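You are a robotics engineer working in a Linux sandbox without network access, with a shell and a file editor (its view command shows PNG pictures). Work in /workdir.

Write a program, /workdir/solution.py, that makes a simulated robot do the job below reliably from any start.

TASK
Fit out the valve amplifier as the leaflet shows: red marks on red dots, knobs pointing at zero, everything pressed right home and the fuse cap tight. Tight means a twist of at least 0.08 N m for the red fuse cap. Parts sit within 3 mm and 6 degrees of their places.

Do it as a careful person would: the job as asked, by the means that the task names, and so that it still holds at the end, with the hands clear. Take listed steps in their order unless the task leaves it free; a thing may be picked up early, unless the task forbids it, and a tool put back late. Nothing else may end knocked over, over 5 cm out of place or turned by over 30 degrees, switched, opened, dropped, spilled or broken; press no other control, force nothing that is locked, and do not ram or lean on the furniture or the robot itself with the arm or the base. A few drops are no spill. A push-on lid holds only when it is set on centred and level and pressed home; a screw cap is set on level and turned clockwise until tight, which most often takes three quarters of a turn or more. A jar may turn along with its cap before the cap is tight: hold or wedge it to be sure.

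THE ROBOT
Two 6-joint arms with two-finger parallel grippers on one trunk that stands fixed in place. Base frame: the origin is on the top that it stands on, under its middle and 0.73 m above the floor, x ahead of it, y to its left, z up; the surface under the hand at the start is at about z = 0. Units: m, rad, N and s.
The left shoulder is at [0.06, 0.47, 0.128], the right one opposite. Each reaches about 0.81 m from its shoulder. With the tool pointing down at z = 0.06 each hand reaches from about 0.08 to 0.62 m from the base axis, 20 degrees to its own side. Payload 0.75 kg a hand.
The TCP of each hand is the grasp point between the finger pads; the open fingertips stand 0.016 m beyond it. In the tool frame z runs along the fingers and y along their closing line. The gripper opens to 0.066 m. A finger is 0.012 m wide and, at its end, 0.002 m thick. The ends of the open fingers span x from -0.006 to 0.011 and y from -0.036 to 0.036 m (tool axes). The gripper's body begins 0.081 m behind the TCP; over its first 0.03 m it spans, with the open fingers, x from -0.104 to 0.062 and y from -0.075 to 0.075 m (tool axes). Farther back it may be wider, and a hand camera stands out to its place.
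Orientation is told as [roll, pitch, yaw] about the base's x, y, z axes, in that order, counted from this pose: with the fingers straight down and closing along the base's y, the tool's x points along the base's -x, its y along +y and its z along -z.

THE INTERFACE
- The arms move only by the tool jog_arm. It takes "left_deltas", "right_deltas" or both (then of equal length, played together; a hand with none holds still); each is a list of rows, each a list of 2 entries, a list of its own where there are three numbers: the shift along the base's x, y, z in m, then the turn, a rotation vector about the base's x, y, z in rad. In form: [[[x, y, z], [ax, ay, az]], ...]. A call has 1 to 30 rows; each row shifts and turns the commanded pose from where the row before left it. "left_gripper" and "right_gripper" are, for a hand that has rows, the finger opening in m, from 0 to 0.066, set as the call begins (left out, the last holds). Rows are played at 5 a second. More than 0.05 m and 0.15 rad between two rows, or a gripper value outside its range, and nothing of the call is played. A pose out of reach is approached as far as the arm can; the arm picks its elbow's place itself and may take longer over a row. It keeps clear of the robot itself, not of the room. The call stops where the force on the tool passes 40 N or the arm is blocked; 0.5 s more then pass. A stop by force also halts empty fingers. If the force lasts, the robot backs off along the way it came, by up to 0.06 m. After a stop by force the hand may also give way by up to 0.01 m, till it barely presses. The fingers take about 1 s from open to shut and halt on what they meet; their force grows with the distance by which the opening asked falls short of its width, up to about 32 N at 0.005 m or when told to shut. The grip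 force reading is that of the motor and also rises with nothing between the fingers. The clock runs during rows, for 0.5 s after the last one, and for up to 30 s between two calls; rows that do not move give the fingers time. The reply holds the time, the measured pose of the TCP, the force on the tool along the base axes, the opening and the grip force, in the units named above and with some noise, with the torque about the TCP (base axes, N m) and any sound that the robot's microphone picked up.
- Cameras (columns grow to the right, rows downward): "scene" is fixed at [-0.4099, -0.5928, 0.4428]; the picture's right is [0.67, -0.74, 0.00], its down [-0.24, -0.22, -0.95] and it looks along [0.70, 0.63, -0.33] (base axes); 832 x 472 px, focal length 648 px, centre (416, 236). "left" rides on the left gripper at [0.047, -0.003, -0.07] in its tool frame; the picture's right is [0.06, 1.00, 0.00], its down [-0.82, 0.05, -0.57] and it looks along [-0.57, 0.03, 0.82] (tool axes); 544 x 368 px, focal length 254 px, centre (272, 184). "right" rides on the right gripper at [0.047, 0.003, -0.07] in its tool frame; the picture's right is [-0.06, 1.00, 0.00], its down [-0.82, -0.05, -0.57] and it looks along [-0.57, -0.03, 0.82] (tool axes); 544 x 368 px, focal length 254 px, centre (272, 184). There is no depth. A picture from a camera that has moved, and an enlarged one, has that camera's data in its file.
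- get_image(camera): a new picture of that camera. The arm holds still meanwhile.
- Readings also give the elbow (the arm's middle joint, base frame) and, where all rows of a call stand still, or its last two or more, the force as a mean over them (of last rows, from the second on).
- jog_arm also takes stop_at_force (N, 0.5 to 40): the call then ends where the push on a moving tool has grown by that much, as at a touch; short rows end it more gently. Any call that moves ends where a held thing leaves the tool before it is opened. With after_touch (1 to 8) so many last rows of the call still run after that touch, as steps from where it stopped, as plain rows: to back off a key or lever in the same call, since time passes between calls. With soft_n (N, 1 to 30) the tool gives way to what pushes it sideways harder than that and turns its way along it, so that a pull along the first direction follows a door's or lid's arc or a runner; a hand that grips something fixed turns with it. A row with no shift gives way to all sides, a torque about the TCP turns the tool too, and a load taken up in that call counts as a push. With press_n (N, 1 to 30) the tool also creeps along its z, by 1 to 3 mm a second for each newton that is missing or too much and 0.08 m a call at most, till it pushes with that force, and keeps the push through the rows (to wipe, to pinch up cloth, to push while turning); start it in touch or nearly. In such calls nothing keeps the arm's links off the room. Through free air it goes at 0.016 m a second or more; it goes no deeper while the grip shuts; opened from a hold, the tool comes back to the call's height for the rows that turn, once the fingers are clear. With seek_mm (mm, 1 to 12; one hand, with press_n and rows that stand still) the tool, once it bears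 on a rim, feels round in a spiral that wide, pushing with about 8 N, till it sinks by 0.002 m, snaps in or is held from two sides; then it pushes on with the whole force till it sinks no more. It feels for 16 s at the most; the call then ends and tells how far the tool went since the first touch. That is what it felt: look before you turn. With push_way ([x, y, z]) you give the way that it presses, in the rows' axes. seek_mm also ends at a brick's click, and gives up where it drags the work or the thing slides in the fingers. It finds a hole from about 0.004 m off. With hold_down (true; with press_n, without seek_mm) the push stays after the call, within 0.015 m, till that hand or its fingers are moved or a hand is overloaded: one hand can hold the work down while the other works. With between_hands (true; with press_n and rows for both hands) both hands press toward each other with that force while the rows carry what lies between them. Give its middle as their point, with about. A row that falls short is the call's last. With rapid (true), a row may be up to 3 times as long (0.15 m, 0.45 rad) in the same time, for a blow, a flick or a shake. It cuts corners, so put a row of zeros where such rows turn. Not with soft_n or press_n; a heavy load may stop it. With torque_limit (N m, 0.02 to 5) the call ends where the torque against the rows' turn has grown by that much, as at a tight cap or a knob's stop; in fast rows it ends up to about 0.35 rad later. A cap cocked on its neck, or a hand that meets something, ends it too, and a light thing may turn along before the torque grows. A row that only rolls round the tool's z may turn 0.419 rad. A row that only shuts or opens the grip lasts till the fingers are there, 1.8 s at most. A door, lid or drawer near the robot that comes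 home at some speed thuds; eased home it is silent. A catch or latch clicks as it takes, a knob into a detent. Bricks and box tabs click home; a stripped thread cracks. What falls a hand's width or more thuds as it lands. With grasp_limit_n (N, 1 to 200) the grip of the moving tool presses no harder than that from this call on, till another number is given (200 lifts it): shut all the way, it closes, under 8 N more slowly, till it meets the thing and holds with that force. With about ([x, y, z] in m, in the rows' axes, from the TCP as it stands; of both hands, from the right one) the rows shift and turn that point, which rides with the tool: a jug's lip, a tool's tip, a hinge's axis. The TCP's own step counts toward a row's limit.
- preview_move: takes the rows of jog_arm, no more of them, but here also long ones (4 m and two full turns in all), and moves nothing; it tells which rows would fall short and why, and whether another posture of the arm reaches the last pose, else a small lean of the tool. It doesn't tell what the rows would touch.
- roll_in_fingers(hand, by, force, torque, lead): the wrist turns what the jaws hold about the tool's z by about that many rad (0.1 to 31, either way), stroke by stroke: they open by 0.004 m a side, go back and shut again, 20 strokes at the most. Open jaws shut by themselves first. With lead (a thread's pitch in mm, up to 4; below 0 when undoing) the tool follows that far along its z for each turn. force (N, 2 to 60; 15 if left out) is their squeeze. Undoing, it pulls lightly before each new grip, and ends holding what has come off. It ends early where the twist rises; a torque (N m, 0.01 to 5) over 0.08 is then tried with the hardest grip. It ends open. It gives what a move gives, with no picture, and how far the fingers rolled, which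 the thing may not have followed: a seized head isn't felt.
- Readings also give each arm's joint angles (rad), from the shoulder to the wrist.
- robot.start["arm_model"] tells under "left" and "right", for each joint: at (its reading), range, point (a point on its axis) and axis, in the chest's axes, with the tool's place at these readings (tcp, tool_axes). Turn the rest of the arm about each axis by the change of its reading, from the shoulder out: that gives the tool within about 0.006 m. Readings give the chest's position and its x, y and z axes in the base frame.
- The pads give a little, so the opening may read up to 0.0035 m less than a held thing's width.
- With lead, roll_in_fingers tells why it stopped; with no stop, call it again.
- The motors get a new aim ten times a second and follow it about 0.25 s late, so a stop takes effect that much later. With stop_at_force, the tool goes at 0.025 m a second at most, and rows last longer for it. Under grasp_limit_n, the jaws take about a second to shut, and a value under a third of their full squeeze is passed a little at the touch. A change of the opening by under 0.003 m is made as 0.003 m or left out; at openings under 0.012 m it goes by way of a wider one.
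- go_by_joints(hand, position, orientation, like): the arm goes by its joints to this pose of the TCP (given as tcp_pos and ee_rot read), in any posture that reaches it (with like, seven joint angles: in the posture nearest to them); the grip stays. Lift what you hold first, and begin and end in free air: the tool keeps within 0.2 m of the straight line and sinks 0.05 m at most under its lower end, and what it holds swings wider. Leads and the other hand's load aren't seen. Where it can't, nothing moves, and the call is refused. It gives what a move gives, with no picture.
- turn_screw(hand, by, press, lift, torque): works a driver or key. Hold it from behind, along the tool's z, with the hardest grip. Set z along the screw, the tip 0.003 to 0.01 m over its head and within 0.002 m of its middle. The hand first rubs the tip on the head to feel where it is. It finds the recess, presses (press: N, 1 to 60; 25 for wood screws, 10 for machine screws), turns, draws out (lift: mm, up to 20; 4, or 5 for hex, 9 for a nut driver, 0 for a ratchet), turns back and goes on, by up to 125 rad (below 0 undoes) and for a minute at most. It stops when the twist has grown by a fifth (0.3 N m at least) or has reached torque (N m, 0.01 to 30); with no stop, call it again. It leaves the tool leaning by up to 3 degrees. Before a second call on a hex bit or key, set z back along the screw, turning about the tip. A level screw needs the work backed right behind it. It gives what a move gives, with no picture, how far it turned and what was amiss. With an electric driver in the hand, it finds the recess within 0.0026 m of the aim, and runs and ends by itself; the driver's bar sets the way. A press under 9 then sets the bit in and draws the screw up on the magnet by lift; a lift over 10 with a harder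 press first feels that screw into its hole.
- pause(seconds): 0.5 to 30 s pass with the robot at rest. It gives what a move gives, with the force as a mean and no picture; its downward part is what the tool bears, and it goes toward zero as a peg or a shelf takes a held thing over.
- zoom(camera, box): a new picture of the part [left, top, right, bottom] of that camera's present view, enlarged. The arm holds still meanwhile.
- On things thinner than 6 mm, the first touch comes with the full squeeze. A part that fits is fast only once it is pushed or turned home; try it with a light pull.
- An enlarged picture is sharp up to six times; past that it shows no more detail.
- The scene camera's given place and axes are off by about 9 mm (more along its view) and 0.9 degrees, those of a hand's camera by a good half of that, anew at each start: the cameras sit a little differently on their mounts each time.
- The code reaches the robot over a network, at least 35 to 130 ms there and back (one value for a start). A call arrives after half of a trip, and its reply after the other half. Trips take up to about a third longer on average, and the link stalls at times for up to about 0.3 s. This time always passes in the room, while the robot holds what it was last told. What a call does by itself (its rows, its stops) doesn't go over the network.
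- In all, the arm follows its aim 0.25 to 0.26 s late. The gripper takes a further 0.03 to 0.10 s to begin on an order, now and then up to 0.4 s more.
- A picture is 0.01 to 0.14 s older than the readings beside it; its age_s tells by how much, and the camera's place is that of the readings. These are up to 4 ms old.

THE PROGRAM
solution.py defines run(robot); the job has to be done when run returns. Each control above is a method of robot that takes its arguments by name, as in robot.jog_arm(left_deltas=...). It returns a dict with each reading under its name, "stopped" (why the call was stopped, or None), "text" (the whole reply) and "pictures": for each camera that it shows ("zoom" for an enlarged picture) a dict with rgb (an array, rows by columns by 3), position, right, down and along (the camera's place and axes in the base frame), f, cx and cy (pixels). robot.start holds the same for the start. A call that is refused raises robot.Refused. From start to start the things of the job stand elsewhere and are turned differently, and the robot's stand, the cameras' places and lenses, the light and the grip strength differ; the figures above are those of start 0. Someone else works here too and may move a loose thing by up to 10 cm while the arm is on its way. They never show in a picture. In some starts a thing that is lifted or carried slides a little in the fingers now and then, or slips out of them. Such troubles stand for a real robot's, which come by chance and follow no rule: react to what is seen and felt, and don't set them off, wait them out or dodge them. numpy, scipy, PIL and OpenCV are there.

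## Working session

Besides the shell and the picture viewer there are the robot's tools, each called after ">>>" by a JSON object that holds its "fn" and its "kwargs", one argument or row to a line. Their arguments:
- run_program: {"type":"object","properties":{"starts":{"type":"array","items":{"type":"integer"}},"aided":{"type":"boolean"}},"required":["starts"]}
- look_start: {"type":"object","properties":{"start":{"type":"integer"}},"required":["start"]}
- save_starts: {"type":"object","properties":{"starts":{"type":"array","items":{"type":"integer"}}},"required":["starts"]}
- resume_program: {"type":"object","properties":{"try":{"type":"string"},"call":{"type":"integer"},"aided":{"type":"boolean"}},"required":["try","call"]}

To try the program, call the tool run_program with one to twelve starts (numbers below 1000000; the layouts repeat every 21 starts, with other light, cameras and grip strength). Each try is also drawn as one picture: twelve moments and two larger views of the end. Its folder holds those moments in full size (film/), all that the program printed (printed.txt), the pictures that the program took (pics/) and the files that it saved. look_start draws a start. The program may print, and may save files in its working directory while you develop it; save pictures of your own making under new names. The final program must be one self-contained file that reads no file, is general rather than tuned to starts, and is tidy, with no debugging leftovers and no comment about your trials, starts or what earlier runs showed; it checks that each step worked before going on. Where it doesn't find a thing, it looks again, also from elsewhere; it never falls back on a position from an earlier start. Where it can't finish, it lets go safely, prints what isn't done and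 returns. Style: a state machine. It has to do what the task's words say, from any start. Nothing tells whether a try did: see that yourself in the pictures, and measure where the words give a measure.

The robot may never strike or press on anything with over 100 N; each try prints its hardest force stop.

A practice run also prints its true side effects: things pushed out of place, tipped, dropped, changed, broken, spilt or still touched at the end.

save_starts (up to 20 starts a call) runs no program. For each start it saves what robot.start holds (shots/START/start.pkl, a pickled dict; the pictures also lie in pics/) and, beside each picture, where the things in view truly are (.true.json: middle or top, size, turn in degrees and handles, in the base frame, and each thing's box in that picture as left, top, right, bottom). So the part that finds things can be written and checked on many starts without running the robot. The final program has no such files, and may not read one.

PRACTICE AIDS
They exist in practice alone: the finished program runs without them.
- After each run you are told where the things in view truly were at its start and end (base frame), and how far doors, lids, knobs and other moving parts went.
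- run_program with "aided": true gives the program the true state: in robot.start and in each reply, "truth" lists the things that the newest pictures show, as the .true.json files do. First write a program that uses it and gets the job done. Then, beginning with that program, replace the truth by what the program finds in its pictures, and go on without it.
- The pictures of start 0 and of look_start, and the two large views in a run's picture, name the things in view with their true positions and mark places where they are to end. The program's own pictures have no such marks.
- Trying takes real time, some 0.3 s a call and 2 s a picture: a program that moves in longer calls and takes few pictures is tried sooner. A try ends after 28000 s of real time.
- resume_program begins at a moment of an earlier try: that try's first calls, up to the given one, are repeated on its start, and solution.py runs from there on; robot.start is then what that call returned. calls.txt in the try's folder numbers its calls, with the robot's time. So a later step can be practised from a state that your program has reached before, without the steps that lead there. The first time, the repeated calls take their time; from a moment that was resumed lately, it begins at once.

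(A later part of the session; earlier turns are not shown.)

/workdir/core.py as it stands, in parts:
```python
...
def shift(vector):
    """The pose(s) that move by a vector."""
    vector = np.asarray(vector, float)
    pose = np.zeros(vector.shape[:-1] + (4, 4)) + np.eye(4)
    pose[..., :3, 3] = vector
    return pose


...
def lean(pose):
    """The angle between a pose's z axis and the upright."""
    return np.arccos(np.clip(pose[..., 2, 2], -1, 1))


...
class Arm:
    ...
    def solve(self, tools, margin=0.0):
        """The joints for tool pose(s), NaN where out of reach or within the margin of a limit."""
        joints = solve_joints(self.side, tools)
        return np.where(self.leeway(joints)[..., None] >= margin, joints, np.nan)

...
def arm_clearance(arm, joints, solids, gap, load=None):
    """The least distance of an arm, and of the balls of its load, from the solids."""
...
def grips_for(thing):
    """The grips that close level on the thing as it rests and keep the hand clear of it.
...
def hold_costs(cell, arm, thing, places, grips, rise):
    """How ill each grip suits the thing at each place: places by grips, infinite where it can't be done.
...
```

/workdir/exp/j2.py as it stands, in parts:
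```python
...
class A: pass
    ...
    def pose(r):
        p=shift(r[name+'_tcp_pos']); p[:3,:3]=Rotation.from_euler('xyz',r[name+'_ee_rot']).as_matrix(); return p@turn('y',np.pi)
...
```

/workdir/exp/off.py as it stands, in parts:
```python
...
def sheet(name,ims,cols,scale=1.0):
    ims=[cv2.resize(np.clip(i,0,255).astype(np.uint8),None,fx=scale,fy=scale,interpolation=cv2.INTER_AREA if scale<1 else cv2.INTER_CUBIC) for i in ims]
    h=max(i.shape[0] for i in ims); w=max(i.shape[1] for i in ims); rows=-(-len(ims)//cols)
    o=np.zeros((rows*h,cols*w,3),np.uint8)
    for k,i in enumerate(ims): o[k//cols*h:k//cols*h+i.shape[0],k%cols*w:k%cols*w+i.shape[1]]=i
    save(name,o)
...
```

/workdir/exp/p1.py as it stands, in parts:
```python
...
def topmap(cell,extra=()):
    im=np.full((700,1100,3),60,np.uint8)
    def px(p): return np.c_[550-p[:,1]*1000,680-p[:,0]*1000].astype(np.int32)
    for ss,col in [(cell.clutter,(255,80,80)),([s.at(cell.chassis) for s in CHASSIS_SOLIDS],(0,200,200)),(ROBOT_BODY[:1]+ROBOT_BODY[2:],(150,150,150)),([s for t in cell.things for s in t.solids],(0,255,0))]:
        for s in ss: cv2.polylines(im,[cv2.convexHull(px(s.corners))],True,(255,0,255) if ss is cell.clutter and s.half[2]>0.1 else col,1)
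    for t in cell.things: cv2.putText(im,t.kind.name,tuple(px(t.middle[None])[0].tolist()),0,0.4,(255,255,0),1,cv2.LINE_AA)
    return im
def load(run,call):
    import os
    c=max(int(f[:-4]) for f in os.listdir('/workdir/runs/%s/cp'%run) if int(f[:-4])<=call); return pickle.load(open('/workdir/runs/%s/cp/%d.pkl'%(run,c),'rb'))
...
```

View /workdir/v/a.png

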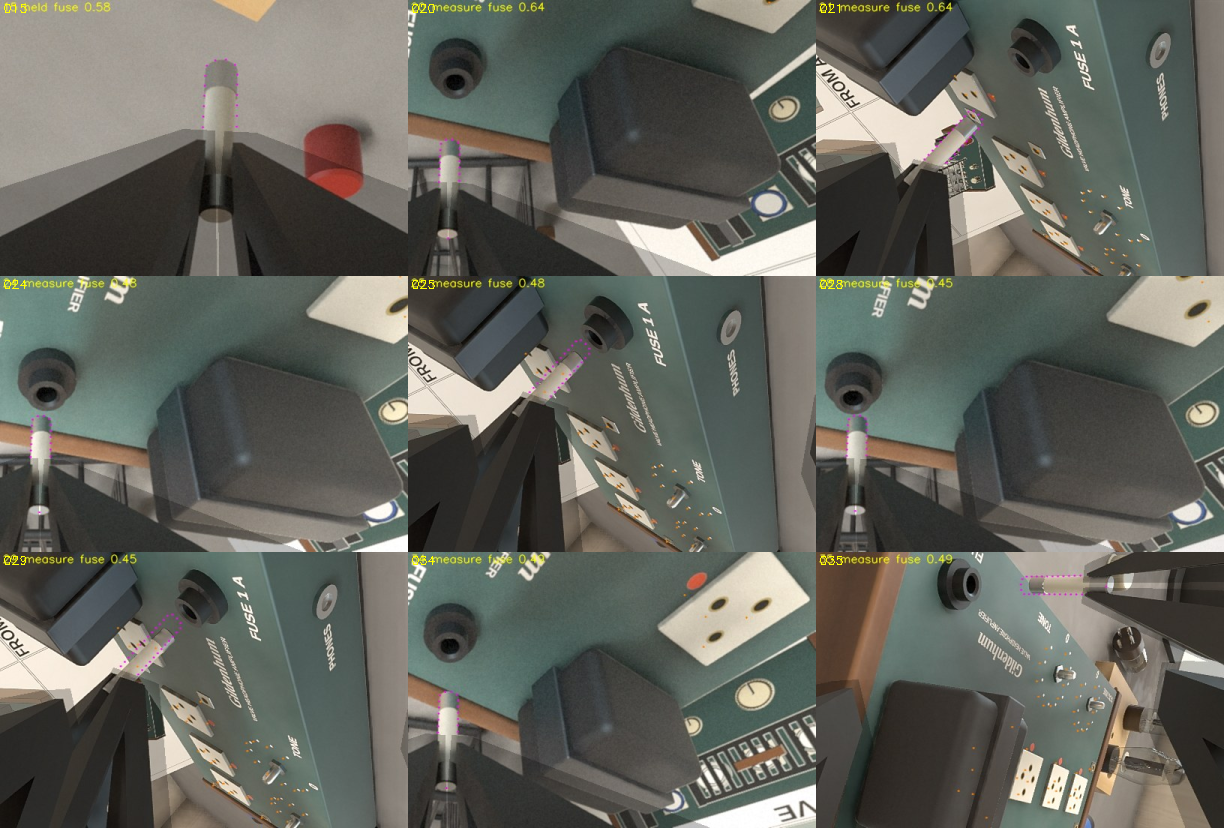

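```bash
cd /workdir && cat exp/p1.py | head -40; for s in 28 29 30 32 33 34 35; do grep -m1 -B3 "no hand can" runs/027_start$s/log.txt | cut -c1-150| sed 's/  */ /g' | grep -v SETBACK; done
```

```text
import sys; sys.path[:0]=['/workdir','/workdir/exp']
import h2
from h2 import *
from off import sheet
core.trace=lambda *a,**k:None
def topmap(cell,extra=()):
    im=np.full((700,1100,3),60,np.uint8)
    def px(p): return np.c_[550-p[:,1]*1000,680-p[:,0]*1000].astype(np.int32)
    for ss,col in [(cell.clutter,(255,80,80)),([s.at(cell.chassis) for s in CHASSIS_SOLIDS],(0,200,200)),(ROBOT_BODY[:1]+ROBOT_BODY[2:],(150,150,150)),([s for t in cell.things for s in t.solids],(0,255,0))]:
        for s in ss: cv2.polylines(im,[cv2.convexHull(px(s.corners))],True,(255,0,255) if ss is cell.clutter and s.half[2]>0.1 else col,1)
    for t in cell.things: cv2.putText(im,t.kind.name,tuple(px(t.middle[None])[0].tolist()),0,0.4,(255,255,0),1,cv2.LINE_AA)
    return im
def load(run,call):
    import os
    c=max(int(f[:-4]) for f in os.listdir('/workdir/runs/%s/cp'%run) if int(f[:-4])<=call); return pickle.load(open('/workdir/runs/%s/cp/%d.pkl'%(run,c),'rb'))
if __name__=='__main__':
    ims=[]
    for run,call in [('025_start25',577),('025_start23',702),('025_start22',308),('025_start26',1020)]:
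        j=load(run,call); cell=j.cell; th=j.thing; print(run,j.state,th.kind.name,th.middle,np.degrees(lean(th.pose)),cell.holder and cell.holder.name); ims.append(topmap(cell))
        pl=Plan(cell,th,j.steps[0]); print(' rests',len(pl.rests),'finite',np.isfinite(pl.costs_from_rests()).sum() if len(pl.rests) else 0)
        for arm in cell.arms:
            if cell.holder and arm is not cell.holder: continue
            grips=[arm.grip] if cell.holder else grips_for(th)
            if not cell.holder:
                first=hold_costs(cell,arm,th,th.pose[None],grips,STAND_OFF)[0]; ok=np.isfinite(first)
                print(' ',arm.name,len(grips),'takeable',ok.sum(),[(round(np.degrees(np.arccos(-g.pose[2,2]))),round(g.pose[2,0],1)) for g,o in zip(grips,ok) if o][:30])
                grips=[g for g,o in zip(grips,ok) if o]
            else: print(' grip',n6(arm.grip.pose),np.degrees(np.arccos(-arm.grip.pose[2,2])))
            if grips:
                print('  home',np.isfinite(fitting_costs(cell,arm,th,j.steps[0],grips)).sum(),'rests',np.isfinite(hold_costs(cell,arm,th,pl.rests,grips,STAND_OFF)).sum())
    sheet('a.png',ims,2,0.8)
[365|513] mark [69] capacitor 0.53 d [-0.9 0.2 -0.6 0.9 -0.3 89.9] mark 0.02 2
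[368|518] mark [70] capacitor 0.54 d [ 1.6 1.8 -1.6 0.4 -1. 90. ] mark 0.59 26
[368|518] == TAKE capacitor cpu 65
[113|200] == LOCATE fuse cpu 55
[116|225] locate [13] fuse 0.48 d [12.5 22.4 -2.2 90. 4.4 4.4] 
[116|225] == TAKE fuse cpu 56
[169|290] locate [25] small valve 0.66 d [ 0.7 -0.1 -1. -1. 0.1 0. ] 
[169|290] mark [26] small valve 0.65 d [ -0. 0.1 0. 0.1 0.2 125.7] mark 0.71 26
[169|290] == TAKE small valve cpu 57
[182|290] locate [29] small valve 0.60 d [ 0.1 0.6 0.5 -0.9 -0.2 0. ] 
[182|290] mark [30] small valve 0.65 d [ -0. 0.5 0. 0.6 0.2 113.2] mark 0.74 25
[182|290] == TAKE small valve cpu 60
[113|182] == LOCATE fuse cpu 59
[116|209] locate [13] fuse 0.45 d [ -5.9 -25.3 -1.8 51.5 91.8 91.7] 
[116|209] == TAKE fuse cpu 59
[185|298] locate [31] small valve 0.57 d [ 0.1 -0.4 -0.6 0.4 1.3 -0. ] 
[185|298] mark [32] small valve 0.62 d [ -0.1 -0.1 -0. 0.1 0.2 101.9] mark 0.72 23
[185|298] == TAKE small valve cpu 58
[113|168] == LOCATE fuse cpu 57
[116|194] locate [13] fuse 0.46 d [ 3.4 21.3 -1.7 87.9 22.7 22.7] 
[116|194] == TAKE fuse cpu 57
```

```bash
cd /workdir && cat > exp/p2.py <<'EOF'
from p1 import *
ims=[]
for a in sys.argv[1:]:
    run,call=a.split(':'); j=load(run,int(call)); cell=j.cell; th=j.thing; print(run,j.state,th.kind.name,(th.middle*1000).round(),np.degrees(lean(th.pose)).round()); ims.append(topmap(cell))
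    G=grips_for(th); print(' grips',len(G),sorted({(round(g.height*1000),round(np.degrees(np.arccos(-g.pose[2,2])))) for g in G}))
    for arm in cell.arms:
        at=th.pose@np.array([g.pose for g in G]); J=arm.solve(np.array([at,shift(UP*STAND_OFF)@at,at@shift(-UP*STAND_OFF)]),0.03); ok=np.ptp(J,axis=0).max(-1)<0.9
        print(' ',arm.name,'reach',ok.sum(),'takeable',np.isfinite(hold_costs(cell,arm,th,th.pose[None],G,STAND_OFF)).sum())
        for i in np.flatnonzero(ok)[::max(1,ok.sum()//8)]:
            g=G[i]; named=[('table',[TABLE])]+[(t.kind.name,t.solids) for t in cell.things if t is not th]+[('chassis',[s.at(cell.chassis) for s in CHASSIS_SOLIDS]),('clutter',cell.clutter),('body',ROBOT_BODY),('limits',WORK_LIMITS)]
            r=[(round(arm_clearance(arm,J[:,i],s,g.gap).min()*1000,1),n) for n,s in named]
            print('    h%.0f tilt %.0f'%(g.height*1000,np.degrees(np.arccos(-g.pose[2,2]))),[(float(a),b) for a,b in sorted(r)[:2]])
sheet('a.png',ims,2,0.7)
EOF
cd exp; python3 p2.py 027_start28:368 027_start30:169 027_start32:182 027_start34:185 | cut -c1-200
```

```text
027_start28 State.FIND_CHASSIS capacitor [ 87. 279.  19.] 90.0
 grips 252 [(33, 0), (33, 7), (33, 8), (33, 15), (33, 22), (33, 23), (33, 30), (33, 38), (33, 45), (33, 52), (33, 60), (33, 67), (33, 68), (33, 75), (46, 0), (46, 7), (46, 8), (46, 15), (46, 22), (46,
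  left reach 0 takeable 0
  right reach 0 takeable 0
027_start30 State.FIND_CHASSIS small valve [271. 352.  16.] 90.0
 grips 246 [(40, 0), (40, 7), (40, 8), (40, 15), (40, 22), (40, 23), (40, 30), (40, 38), (40, 45), (40, 52), (40, 60), (40, 67), (40, 68), (40, 75), (53, 0), (53, 7), (53, 8), (53, 15), (53, 22), (53,
  left reach 101 takeable 0
    h40 tilt 75 [(-8.3, 'valve block'), (-2.0, 'table')]
    h40 tilt 60 [(-6.7, 'valve block'), (0.3, 'table')]
    h40 tilt 15 [(-60.3, 'table'), (-18.0, 'valve block')]
    h40 tilt 52 [(-5.2, 'valve block'), (6.1, 'table')]
    h40 tilt 60 [(-4.2, 'valve block'), (9.0, 'table')]
    h53 tilt 15 [(-61.9, 'table'), (-16.8, 'valve block')]
    h53 tilt 52 [(-6.0, 'valve block'), (2.9, 'table')]
    h53 tilt 75 [(-4.3, 'valve block'), (5.1, 'table')]
    h53 tilt 45 [(-4.3, 'valve block'), (9.3, 'table')]
  right reach 0 takeable 0
027_start32 State.FIND_CHASSIS small valve [115. 282.  16.] 90.0
 grips 246 [(40, 0), (40, 7), (40, 8), (40, 15), (40, 22), (40, 23), (40, 30), (40, 38), (40, 45), (40, 52), (40, 60), (40, 67), (40, 68), (40, 75), (53, 0), (53, 7), (53, 8), (53, 15), (53, 22), (53,
  left reach 0 takeable 0
  right reach 0 takeable 0
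027_start34 State.FIND_CHASSIS small valve [175. 363.  15.] 90.0
 grips 246 [(40, 0), (40, 7), (40, 8), (40, 15), (40, 22), (40, 23), (40, 30), (40, 38), (40, 45), (40, 52), (40, 60), (40, 67), (40, 68), (40, 75), (53, 0), (53, 7), (53, 8), (53, 15), (53, 22), (53,
  left reach 124 takeable 0
    h40 tilt 75 [(-14.6, 'body'), (-2.7, 'table')]
    h40 tilt 60 [(-20.1, 'body'), (-0.3, 'table')]
    h40 tilt 15 [(-61.6, 'table'), (-30.6, 'limits')]
    h40 tilt 30 [(-18.8, 'body'), (-10.4, 'limits')]
    h53 tilt 75 [(-14.7, 'body'), (-2.8, 'table')]
    h53 tilt 38 [(-21.5, 'body'), (-17.3, 'clutter')]
    h53 tilt 7 [(-122.0, 'table'), (-28.6, 'limits')]
    h53 tilt 52 [(-21.1, 'body'), (5.3, 'table')]
    h53 tilt 52 [(-20.2, 'body'), (7.1, 'clutter')]
  right reach 0 takeable 0
```

View /workdir/v/a.png

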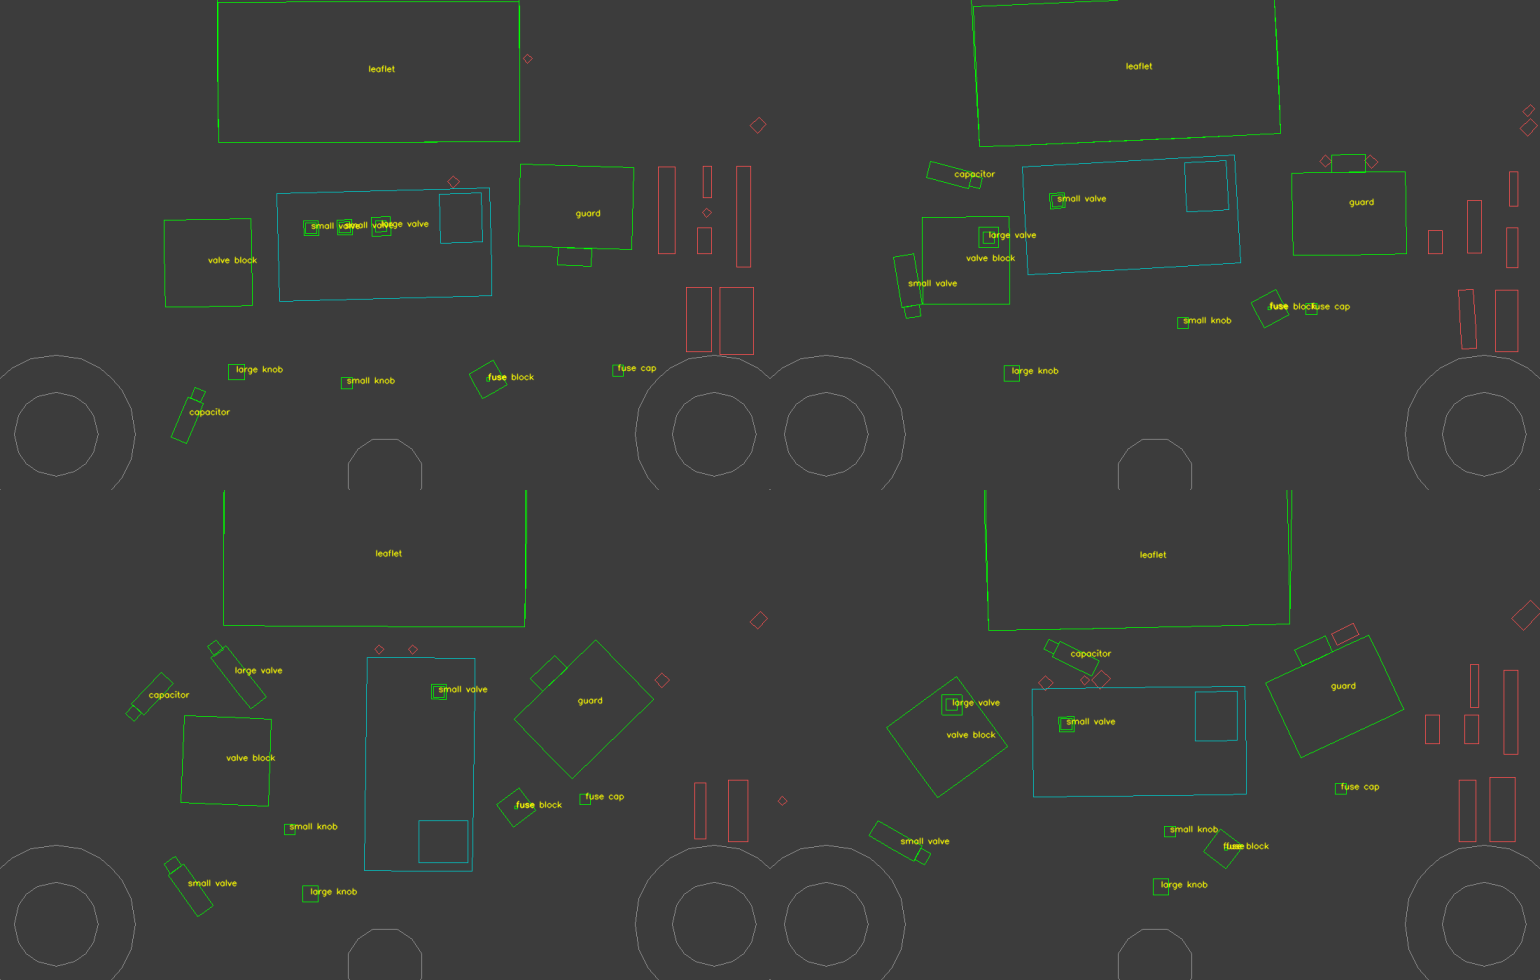

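```bash
cd /workdir && grep -l "choose_grip\|Plan(" exp/*.py; cat exp/j1.py | head -50
```

```text
exp/harness.py
exp/p1.py
import sys; sys.path[:0]=['/workdir','/workdir/exp']
from off import *
run,a,b=sys.argv[1],int(sys.argv[2]),int(sys.argv[3]); name=sys.argv[4]; side=SIDES[name]
calls=pickle.load(open('/workdir/runs/%s/calls.pkl'%run,'rb'))
def pose(r):
    p=shift(r[name+'_tcp_pos']); p[:3,:3]=Rotation.from_euler('xyz',r[name+'_ee_rot']).as_matrix(); return p@turn('y',np.pi)
cmd=None; ref=None
np.set_printoptions(precision=1,suppress=True,linewidth=200)
for i,(n,k,r) in enumerate(calls,1):
    if i<a or i>b or name+'_tcp_pos' not in r: continue
    p=pose(r); q=solve_joints(side,p)
    if cmd is None: cmd=p.copy(); ref=q; p0=p
    elif n=='jog_arm' and name+'_deltas' in k:
        for s,t in k[name+'_deltas']:
            cmd[:3,3]+=s; cmd[:3,:3]=Rotation.from_rotvec(t).as_matrix()@cmd[:3,:3]
    c=solve_joints(side,cmd)
    print(i,n[:4],len(k.get(name+'_deltas',[])),'t%.1f'%r['t'],'cmd',(c-ref)*1e3,'q',(q-ref)*1e3,'lag',(c-q)*1e3,'p',(p-p0)[:3,3]*1e3)
```

```bash
cd /workdir; ls; wc -l src/*.py
```

```text
__pycache__
bak
build.py
core.py
dev_full.py
exp
lg.py
mont.py
pics
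runs
sh.sh
shots
solution.py
src
st.py
start0
v
    34 src/00_head.py
     2 src/01_trace.py
   104 src/10_geometry.py
    59 src/20_kinematics.py
   290 src/30_arm.py
   168 src/40_space.py
    97 src/50_view.py
   149 src/52_chassis.py
   117 src/54_shapes.py
   145 src/56_fitting.py
   205 src/58_things.py
    60 src/60_looking.py
    81 src/62_examining.py
   132 src/64_finding.py
   191 src/70_cell.py
   145 src/74_planning.py
   168 src/80_handling.py
   219 src/84_inserting.py
    77 src/86_screwing.py
   233 src/90_job.py
  2676 total
```

```bash
cd /workdir; cat src/00_head.py src/10_geometry.py src/20_kinematics.py src/30_arm.py
```

```text
"""Fits out the valve amplifier: valves, capacitor, fuse, fuse cap, knobs and guard.

Units are m, rad, N and s unless a name or a comment says otherwise. A pose is a 4 x 4 matrix.
"""
import copy
import itertools
from dataclasses import dataclass, field
from enum import Enum, auto
from functools import cached_property, partial

import cv2
import numpy as np
from scipy.optimize import least_squares, linear_sum_assignment
from scipy.spatial import ConvexHull
from scipy.spatial.transform import Rotation

MM = 0.001
DEG = np.pi / 180
UP = np.array([0.0, 0.0, 1.0])


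class Setback(Exception):
    """A step did not work; the message says how that showed."""


class NoWay(Setback):
    """An arm has not moved, since there is no free way to its goal."""


class Missing(Setback):
    """It is not known where a thing is."""

    def __init__(self, kind):
        super().__init__(f"the {kind.name} has to be looked for")
# ------------------------------------------------------------------------------------------------
# Geometry
# ------------------------------------------------------------------------------------------------

def shift(vector):
    """The pose(s) that move by a vector."""
    vector = np.asarray(vector, float)
    pose = np.zeros(vector.shape[:-1] + (4, 4)) + np.eye(4)
    pose[..., :3, 3] = vector
    return pose


def turn(axis, angle):
    """The pose(s) that turn about the axis 'x', 'y' or 'z'."""
    angle = np.asarray(angle, float)
    i, j = {"x": (1, 2), "y": (2, 0), "z": (0, 1)}[axis]
    pose = np.zeros(angle.shape + (4, 4)) + np.eye(4)
    pose[..., i, i] = pose[..., j, j] = np.cos(angle)
    pose[..., j, i] = np.sin(angle)
    pose[..., i, j] = -np.sin(angle)
    return pose


def motion(vector):
    """The pose for six numbers: a shift, then a rotation vector."""
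    pose = shift(vector[:3])
    pose[:3, :3] = cv2.Rodrigues(np.array(vector[3:6], float))[0]
    return pose


def rotation_vector(pose):
    return Rotation.from_matrix(pose[..., :3, :3]).as_rotvec()


def numbers(pose):
    """The six numbers of a pose; undoes motion()."""
    return np.concatenate([pose[..., :3, 3], rotation_vector(pose)], -1)


def inverse(pose):
    return np.linalg.inv(pose)


def moved(pose, points):
    """Points (n x 3) given in the frame of the pose(s), told in the frame outside."""
    return np.asarray(points, float) @ np.swapaxes(pose[..., :3, :3], -1, -2) + pose[..., None, :3, 3]


def place(pose, point=(0, 0, 0)):
    """One point given in the frame of the pose(s), told in the frame outside."""
    return pose[..., :3, :3] @ np.asarray(point, float) + pose[..., :3, 3]


def on_table(x, y, yaw, z=0.0):
    return shift(np.stack(np.broadcast_arrays(x, y, z), -1)) @ turn("z", yaw)


def heading(pose):
    """The direction of a pose's x axis, seen from above."""
    return np.arctan2(pose[..., 1, 0], pose[..., 0, 0])


def flattened(pose):
    return on_table(pose[0, 3], pose[1, 3], heading(pose))


def lean(pose):
    """The angle between a pose's z axis and the upright."""
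    return np.arccos(np.clip(pose[..., 2, 2], -1, 1))


def wrapped(angle):
    return (angle + np.pi) % (2 * np.pi) - np.pi


def length(vectors):
    return np.linalg.norm(vectors, axis=-1)


def unit(vectors):
    return vectors / (length(vectors)[..., None] + 1e-15)


def grid(*axes):
    """All combinations of the values, one array for each list of values."""
    return [values.ravel() for values in np.meshgrid(*axes, indexing="ij")]


def circle(count):
    return np.arange(count) * 2 * np.pi / count


def between(first, last, count):
    """Poses from the first to the last along a straight line, both included."""
    share = np.linspace(0, 1, count)[:, None]
    poses = shift(place(first) + share * (place(last) - place(first)))
    swing = rotation_vector(last @ inverse(first))
    poses[:, :3, :3] = Rotation.from_rotvec(share * swing).as_matrix() @ first[:3, :3]
    return poses


def pointing(azimuth, tilt, roll):
    """Tool orientation(s): the fingers lean from straight down toward the azimuth, then roll."""
    return turn("z", azimuth) @ turn("y", np.pi - np.asarray(tilt)) @ turn("z", roll)
# ------------------------------------------------------------------------------------------------
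# Kinematics of one arm. The six joints: waist, shoulder, elbow, forearm roll, wrist, tool roll.
# ------------------------------------------------------------------------------------------------

SIDES = {"left": 1, "right": -1}
SHOULDER = np.array([0.06, 0.47, 0.128])
UPPER_ARM = np.array([0.0596, 0.0, 0.3])
FOREARM = 0.3
HAND = 0.1998
# The ranges that are used: short of the stops, of the robot's body and of the singular postures.
JOINT_LOW = np.array([-1.33, -1.2, 0.5, -3.02, 0.15, -3.02])
JOINT_HIGH = np.array([1.33, 1.2, 2.9, 3.02, 2.16, 3.02])


def shoulder_of(side):
    return SHOULDER * [1, side, 1]


def link_poses(side, joints):
    """The frames after each of the six joints, and the tool's."""
    joints = np.moveaxis(np.asarray(joints, float), -1, 0)
    waist = shift(shoulder_of(side)) @ turn("z", joints[0])
    upper_arm = waist @ turn("y", joints[1])
    elbow = upper_arm @ shift(UPPER_ARM) @ turn("y", joints[2])
    forearm = elbow @ shift(UP * FOREARM) @ turn("z", joints[3])
    wrist = forearm @ turn("y", joints[4])
    hand = wrist @ turn("z", joints[5])
    return waist, upper_arm, elbow, forearm, wrist, hand, hand @ shift(UP * HAND)


def tool_pose(side, joints):
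    return link_poses(side, joints)[-1]


def solve_joints(side, tool, bend=1):
    """The joints for tool pose(s), NaN where out of reach; bend is the sign of the wrist's angle."""
    wrist = place(tool, -UP * HAND) - shoulder_of(side)
    waist = np.arctan2(wrist[..., 1], wrist[..., 0])
    upper, crook = length(UPPER_ARM), np.arctan2(UPPER_ARM[0], UPPER_ARM[2])
    cosine = (length(wrist) ** 2 - upper ** 2 - FOREARM ** 2) / (2 * upper * FOREARM)
    fold = np.arccos(np.clip(cosine, -1, 1))
    shoulder = (np.arctan2(length(wrist[..., :2]), wrist[..., 2]) - crook
                - np.arctan2(FOREARM * np.sin(fold), upper + FOREARM * np.cos(fold)))
    rest = turn("y", -shoulder - fold - crook) @ turn("z", -waist) @ tool
    joints = np.stack([waist, shoulder, fold + crook,
                       np.arctan2(bend * rest[..., 1, 2], bend * rest[..., 0, 2]),
                       bend * lean(rest),
                       np.arctan2(bend * rest[..., 2, 1], -bend * rest[..., 2, 0])], -1)
    return np.where(np.abs(cosine)[..., None] <= 1, joints, np.nan)


def jacobian(side, joints, point):
    """How a point on the hand moves (rows 0 to 2) and turns (rows 3 to 5) with each joint."""
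    frames = link_poses(side, joints)
    columns = []
    for frame, index in zip(frames, (2, 1, 1, 2, 1, 2)):
        axis = frame[..., :3, index]
        columns.append(np.concatenate([np.cross(axis, point - place(frame)), axis], -1))
    return np.stack(columns, -1)
# ------------------------------------------------------------------------------------------------
# One arm with its gripper and camera. The joints are soft and stick, so every move leads the
# motors' aim by the sag and the friction, and exact moves are corrected on the readings.
# ------------------------------------------------------------------------------------------------

WIDE_OPEN = 0.066
STAND_OFF = 0.06
STICKING = np.array([4.0, 9.0, 7.5, 3.0, 3.5, 5.0]) * 1e-3
COMPLIANCE = np.array([6.5, 5.0, 5.0, 8.0, 10.0, 60.0]) * 1e-3
SAG_PER_LEVER = np.array([[0, 25, 0, 0, 0, 0], [0, 32, 37, 0, 0, 0], [0, 0, 0, 88, 60, 0]]) * 1e-3
ROW_SHIFT, ROW_TURN, ROWS_PER_CALL = 0.046, 0.138, 30
MOST_FORCE = 34.0
STILL_ROW = [[0.0, 0.0, 0.0], [0.0, 0.0, 0.0]]


def camera_pose(picture):
    left, _, right = np.linalg.svd(np.array([picture[key] for key in ("right", "down", "along")]).T)
    pose = shift(picture["position"])
    pose[:3, :3] = left @ right
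    return pose


class Link:
    """The robot's controls, with the newest readings and the count of parts heard to snap home."""

    def __init__(self, robot):
        self.robot = robot
        self.readings = robot.start
        self.snaps = 0

    def call(self, control, **arguments):
        try:
            reply = getattr(self.robot, control)(**arguments)
        except self.robot.Refused as refusal:
            raise Setback(f"{control} was refused: {refusal}") from refusal
        if "left_tcp_pos" in reply:
            self.readings = reply
        self.snaps += ("snap" in str(reply.get("heard"))) - ("pop" in str(reply.get("heard")))
        return reply


class Arm:
    def __init__(self, link, name):
        self.link, self.name, self.side = link, name, SIDES[name]
        self.offsets = np.zeros(6)
        self.lead = np.zeros(6)
        self.gap = WIDE_OPEN
        self.held = self.grip = None
        self.refused = []
        picture = link.robot.start["pictures"][name]
        self.mount = self.given_mount = inverse(self.read_pose()) @ camera_pose(picture)
        self.size = np.array(picture["rgb"].shape[1::-1])
        self.focal = picture["f"]

    # Readings

    def reading(self, key):
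        return np.array(self.link.readings[f"{self.name}_{key}"], float)

    def read_pose(self):
        pose = shift(self.reading("tcp_pos"))
        pose[:3, :3] = Rotation.from_euler("xyz", self.reading("ee_rot")).as_matrix()
        return pose @ turn("y", np.pi)

    def read_joints(self):
        """The motors' angles; the tool's pose gives them with more digits than their own reading."""
        rough = self.reading("joint angles")[[0, 1, 3, 4, 5, 6]] * [-self.side, 1, 1, -self.side, 1, -self.side]
        fine = solve_joints(self.side, self.read_pose(), 1 if rough[4] >= 0 else -1)
        return fine if np.all(np.abs(fine - rough) < 0.01) else rough

    @property
    def joints(self):
        return self.read_joints() + self.offsets

    @property
    def tool(self):
        return tool_pose(self.side, self.joints)

    @property
    def opening(self):
        return float(self.reading("opening"))

    # What it holds

    def carried(self):
        """The held thing, with its pose brought up to date."""
        self.held.pose = self.tool @ inverse(self.grip.pose)
        return self.held

    @property
    def load(self):
        """The held thing as balls in the tool's frame."""
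        return None if self.held is None else np.column_stack(placed_balls(inverse(self.grip.pose), self.held.kind.balls))

    def has_lost_hold(self):
        return self.held is not None and self.opening < max(self.grip.width - 0.012, 1.2 * MM)

    # Reach

    def solve(self, tools, margin=0.0):
        """The joints for tool pose(s), NaN where out of reach or within the margin of a limit."""
        joints = solve_joints(self.side, tools)
        return np.where(self.leeway(joints)[..., None] >= margin, joints, np.nan)

    def leeway(self, joints):
        """How far the joints are from their limits and from postures that the robot has refused."""
        motors = joints - self.offsets
        return np.min([np.minimum(motors - JOINT_LOW, JOINT_HIGH - motors).min(-1),
                       *(length(joints - posture) - 0.15 for posture in self.refused)], 0)

    def within_range(self, joints):
        return np.clip(joints, JOINT_LOW + self.offsets + 0.1, JOINT_HIGH + self.offsets - 0.1)

    # Motion

    def sag(self, joints):
        frames = link_poses(self.side, joints)
        masses = place(frames[2]), place(frames[3]), place(frames[5], UP * HAND / 2)
        return -sum(per_lever * jacobian(self.side, joints, point)[..., 2, :]
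                    for per_lever, point in zip(SAG_PER_LEVER, masses))

    def aim_for(self, joints, lead):
        return tool_pose(self.side, joints - self.offsets - self.sag(joints) + lead)

    def plan_rows(self, path, pace):
        """Rows that run through the joint path, easing in and out, and the aim's lead at their end."""
        path = np.vstack([self.joints, path])
        steps = np.maximum(1, np.ceil(np.abs(np.diff(path, axis=0)).max(1) / 0.02)).astype(int)
        dense = np.vstack([np.linspace(a, b, n, endpoint=False) for a, b, n in zip(path, path[1:], steps)]
                          + [path[-1]])
        leads = [self.lead]
        for step in np.diff(dense, axis=0):
            leads.append(np.clip(leads[-1] + 4 * step, -STICKING, STICKING))
        aims = self.aim_for(dense, np.array(leads))
        effort = np.maximum(length(np.diff(place(aims), axis=0)) / ROW_SHIFT,
                            length(rotation_vector(aims[1:] @ inverse(aims[:-1]))) / ROW_TURN)
        effort = np.maximum(effort, np.abs(np.diff(dense, axis=0)).max(1) / 0.25)
        progress = np.concatenate([[0], np.cumsum(effort + 1e-9)])
        speeds = np.ones(int(progress[-1] / pace + 2.0))
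        speeds[[0, -1]] = 0.5
        marks = np.concatenate([[0], np.cumsum(speeds)]) * progress[-1] / speeds.sum()
        table = np.hstack([dense, leads])
        samples = np.array([np.interp(marks, progress, column) for column in table.T]).T
        return self.rows_through(self.aim_for(samples[:, :6], samples[:, 6:])), leads[-1]

    @staticmethod
    def rows_through(aims):
        shifts = np.diff(place(aims), axis=0)
        turns = rotation_vector(aims[1:] @ inverse(aims[:-1]))
        return [[a.tolist(), b.tolist()] for a, b in zip(shifts, turns)]

    def jog(self, rows, gap=None, **options):
        if gap is not None:
            self.gap = float(np.clip(gap, 0, WIDE_OPEN))
            options[f"{self.name}_gripper"] = self.gap
        return self.link.call("jog_arm", **{f"{self.name}_deltas": rows}, **options)

    def can_follow(self, path):
        """Whether the robot's own check lets the whole path through."""
        rows, _ = self.plan_rows(path, 1.0)
        merged = []
        for chunk in np.array_split(np.array(rows), min(len(rows), ROWS_PER_CALL)):
            swing = np.eye(4)
            for vector in chunk[:, 1]:
                swing = motion([0, 0, 0, *vector]) @ swing
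            merged.append([chunk[:, 0].sum(0).tolist(), rotation_vector(swing).tolist()])
        reply = self.link.call("preview_move", **{f"{self.name}_deltas": merged})
        return "fall short" not in reply["text"]

    def play(self, rows, gap=None):
        """Plays rows in free air; a stop or a row that falls short is a setback."""
        for first in range(0, len(rows), ROWS_PER_CALL):
            reply = self.jog(rows[first:first + ROWS_PER_CALL], gap)
            if reply["stopped"] or "out of reach" in reply["text"]:
                self.lead = np.zeros(6)
                raise Setback(f"the {self.name} arm was held up: {reply['stopped'] or 'out of reach'}")

    def follow(self, path, pace=1.0, gap=None):
        rows, self.lead = self.plan_rows(path, pace)
        self.play(rows, gap)

    def reach(self, tools):
        """The joints for tool pose(s) that have to be in reach."""
        joints = self.solve(tools, margin=-0.012)
        if not np.isfinite(joints).all():
            raise Setback(f"the {self.name} arm cannot reach that far")
        return joints

    def line(self, tool, pace=0.25, gap=None):
        """Takes the tool along a straight line."""
        self.follow(self.reach(between(self.tool, tool, 8)[1:]), pace, gap)

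    def back_off(self, way, distance=STAND_OFF):
        """Takes the tool that way, as far as is in reach."""
        joints = self.solve(shift(np.linspace(0, distance, 9)[1:, None] * way) @ self.tool, margin=-0.012)
        path = list(itertools.takewhile(lambda posture: np.isfinite(posture[0]), joints))
        if path:
            self.follow(path, 0.2)

    def rates(self, joints, way):
        """How fast the joints turn (rad/m) while the tool goes that way."""
        return np.linalg.solve(jacobian(self.side, joints, place(tool_pose(self.side, joints))), [*way, 0, 0, 0])

    def lead_along(self, joints, way):
        """The lead that keeps the joints going while the tool goes that way."""
        return STICKING * np.clip(self.rates(joints, way) / 0.3, -1, 1)

    def settle(self, target, onward, points=((0, 0, 0),), tolerance=0.7 * MM, tries=4):
        """Brings points of the tool's frame to where the target pose puts them.

        Each try backs off a little and comes in again the way that the tool is to go on, so the
        joints stick alike each time and the error that was read can be taken off.
        """
        goal = self.reach(target)
        sweep = np.outer([-2, -2, -0.8, 0.1, 0.7, 1, 1], np.where(self.rates(goal, onward) < 0, -STICKING, STICKING))
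        for _ in range(tries):
            misses = moved(self.tool, points) - moved(target, points)
            if length(misses - 0.6 * np.outer(misses @ onward, onward)).max() < tolerance:
                break
            start, aims = self.aim_for(self.joints, self.lead), self.aim_for(goal, sweep)
            self.lead = sweep[-1]
            self.play(self.rows_through(np.concatenate([between(start, aims[0], 3)[:-1], aims])))

    def push(self, way, distance, point, limit):
        """Takes the tool straight along the way; the point, in its frame, is where it may meet something.

        Where it is held up, the aim is led by as much as the soft joints give under a force along
        the way alone, till something snaps home or the force has grown by limit(distance left).
        Returns the distance left.
        """
        target, left = shift(way * distance) @ self.tool, distance
        aim, force, felt, snaps = self.aim_for(self.joints, self.lead), 0.0, [], self.link.snaps
        while left > 0.6 * MM:
            pose = shift(-way * max(left - 2.5 * MM, 0)) @ target
            goal = self.reach(pose)
            torques = jacobian(self.side, goal, place(pose, point))[:3].T @ way * force
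            aim, last = self.aim_for(goal, self.lead_along(goal, way) + COMPLIANCE * torques), aim
            reply = self.jog(self.rows_through(between(last, aim, 3)))
            left, before = (place(target, point) - place(self.tool, point)) @ way, left
            felt.append(-self.reading("wrist_force") @ way)
            trace("push", arm=self, force=force, left=left, miss=numbers(inverse(shift(place(target, point))) @ self.tool @ inverse(target) @ shift(place(target, point))), reply=reply)
            if reply["stopped"]:
                self.lead = np.zeros(6)
                return left
            if before - left < MM:
                most = min(min(felt[:2]) + limit(left), MOST_FORCE)
                if self.link.snaps > snaps or felt[-1] > most or force > limit(left) + 6:
                    break
                force += 2.5
            elif before - left > 4 * MM:
                force = max(force - 2.5, 0.0)
        self.lead = solve_joints(self.side, aim) - self.read_joints() + self.sag(self.joints)
        self.relax(way)
        return left

    def relax(self, way):
        """Takes the force off after a push."""
        lead = self.lead_along(self.joints, way) / 2
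        self.jog(self.rows_through(between(self.aim_for(self.joints, self.lead), self.aim_for(self.joints, lead), 4)))
        self.lead = lead

    def seek(self, way, reach_mm):
        """Feels round, pushing along the way, till what the hand holds sinks into its hole."""
        trace("seek", arm=self, before=True)
        self.jog([STILL_ROW] * 3, press_n=10, seek_mm=reach_mm, push_way=way.tolist())
        trace("seek", arm=self, before=False)
        self.lead = np.zeros(6)

    def set_gap(self, gap, **options):
        return self.jog([STILL_ROW] * 4, gap, **options)

    # Camera

    def look(self, points=None, margin=0.0):
        """A picture, enlarged round the points if there are any."""
        if points is None:
            return View(self.link.call("get_image", camera=self.name)["pictures"][self.name], self)
        local = moved(inverse(self.tool @ self.mount), points)
        depth = np.maximum(local[:, 2:], 0.02)
        pixels = self.size / 2 + self.focal * local[:, :2] / depth
        room = self.focal * margin / depth
        low = np.clip((pixels - room).min(0), 0, self.size)
        high = np.clip((pixels + room).max(0), 0, self.size)
        share = np.clip(((high - low) / self.size).max(), 1 / 5, 1)
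        if share > 0.9:
            return self.look()
        half = self.size * share / 2
        middle = np.clip((low + high) / 2, half, self.size - half)
        box = np.round([*(middle - half), *(middle + half)]).astype(int).tolist()
        return View(self.link.call("zoom", camera=self.name, box=box)["pictures"]["zoom"], self)
```

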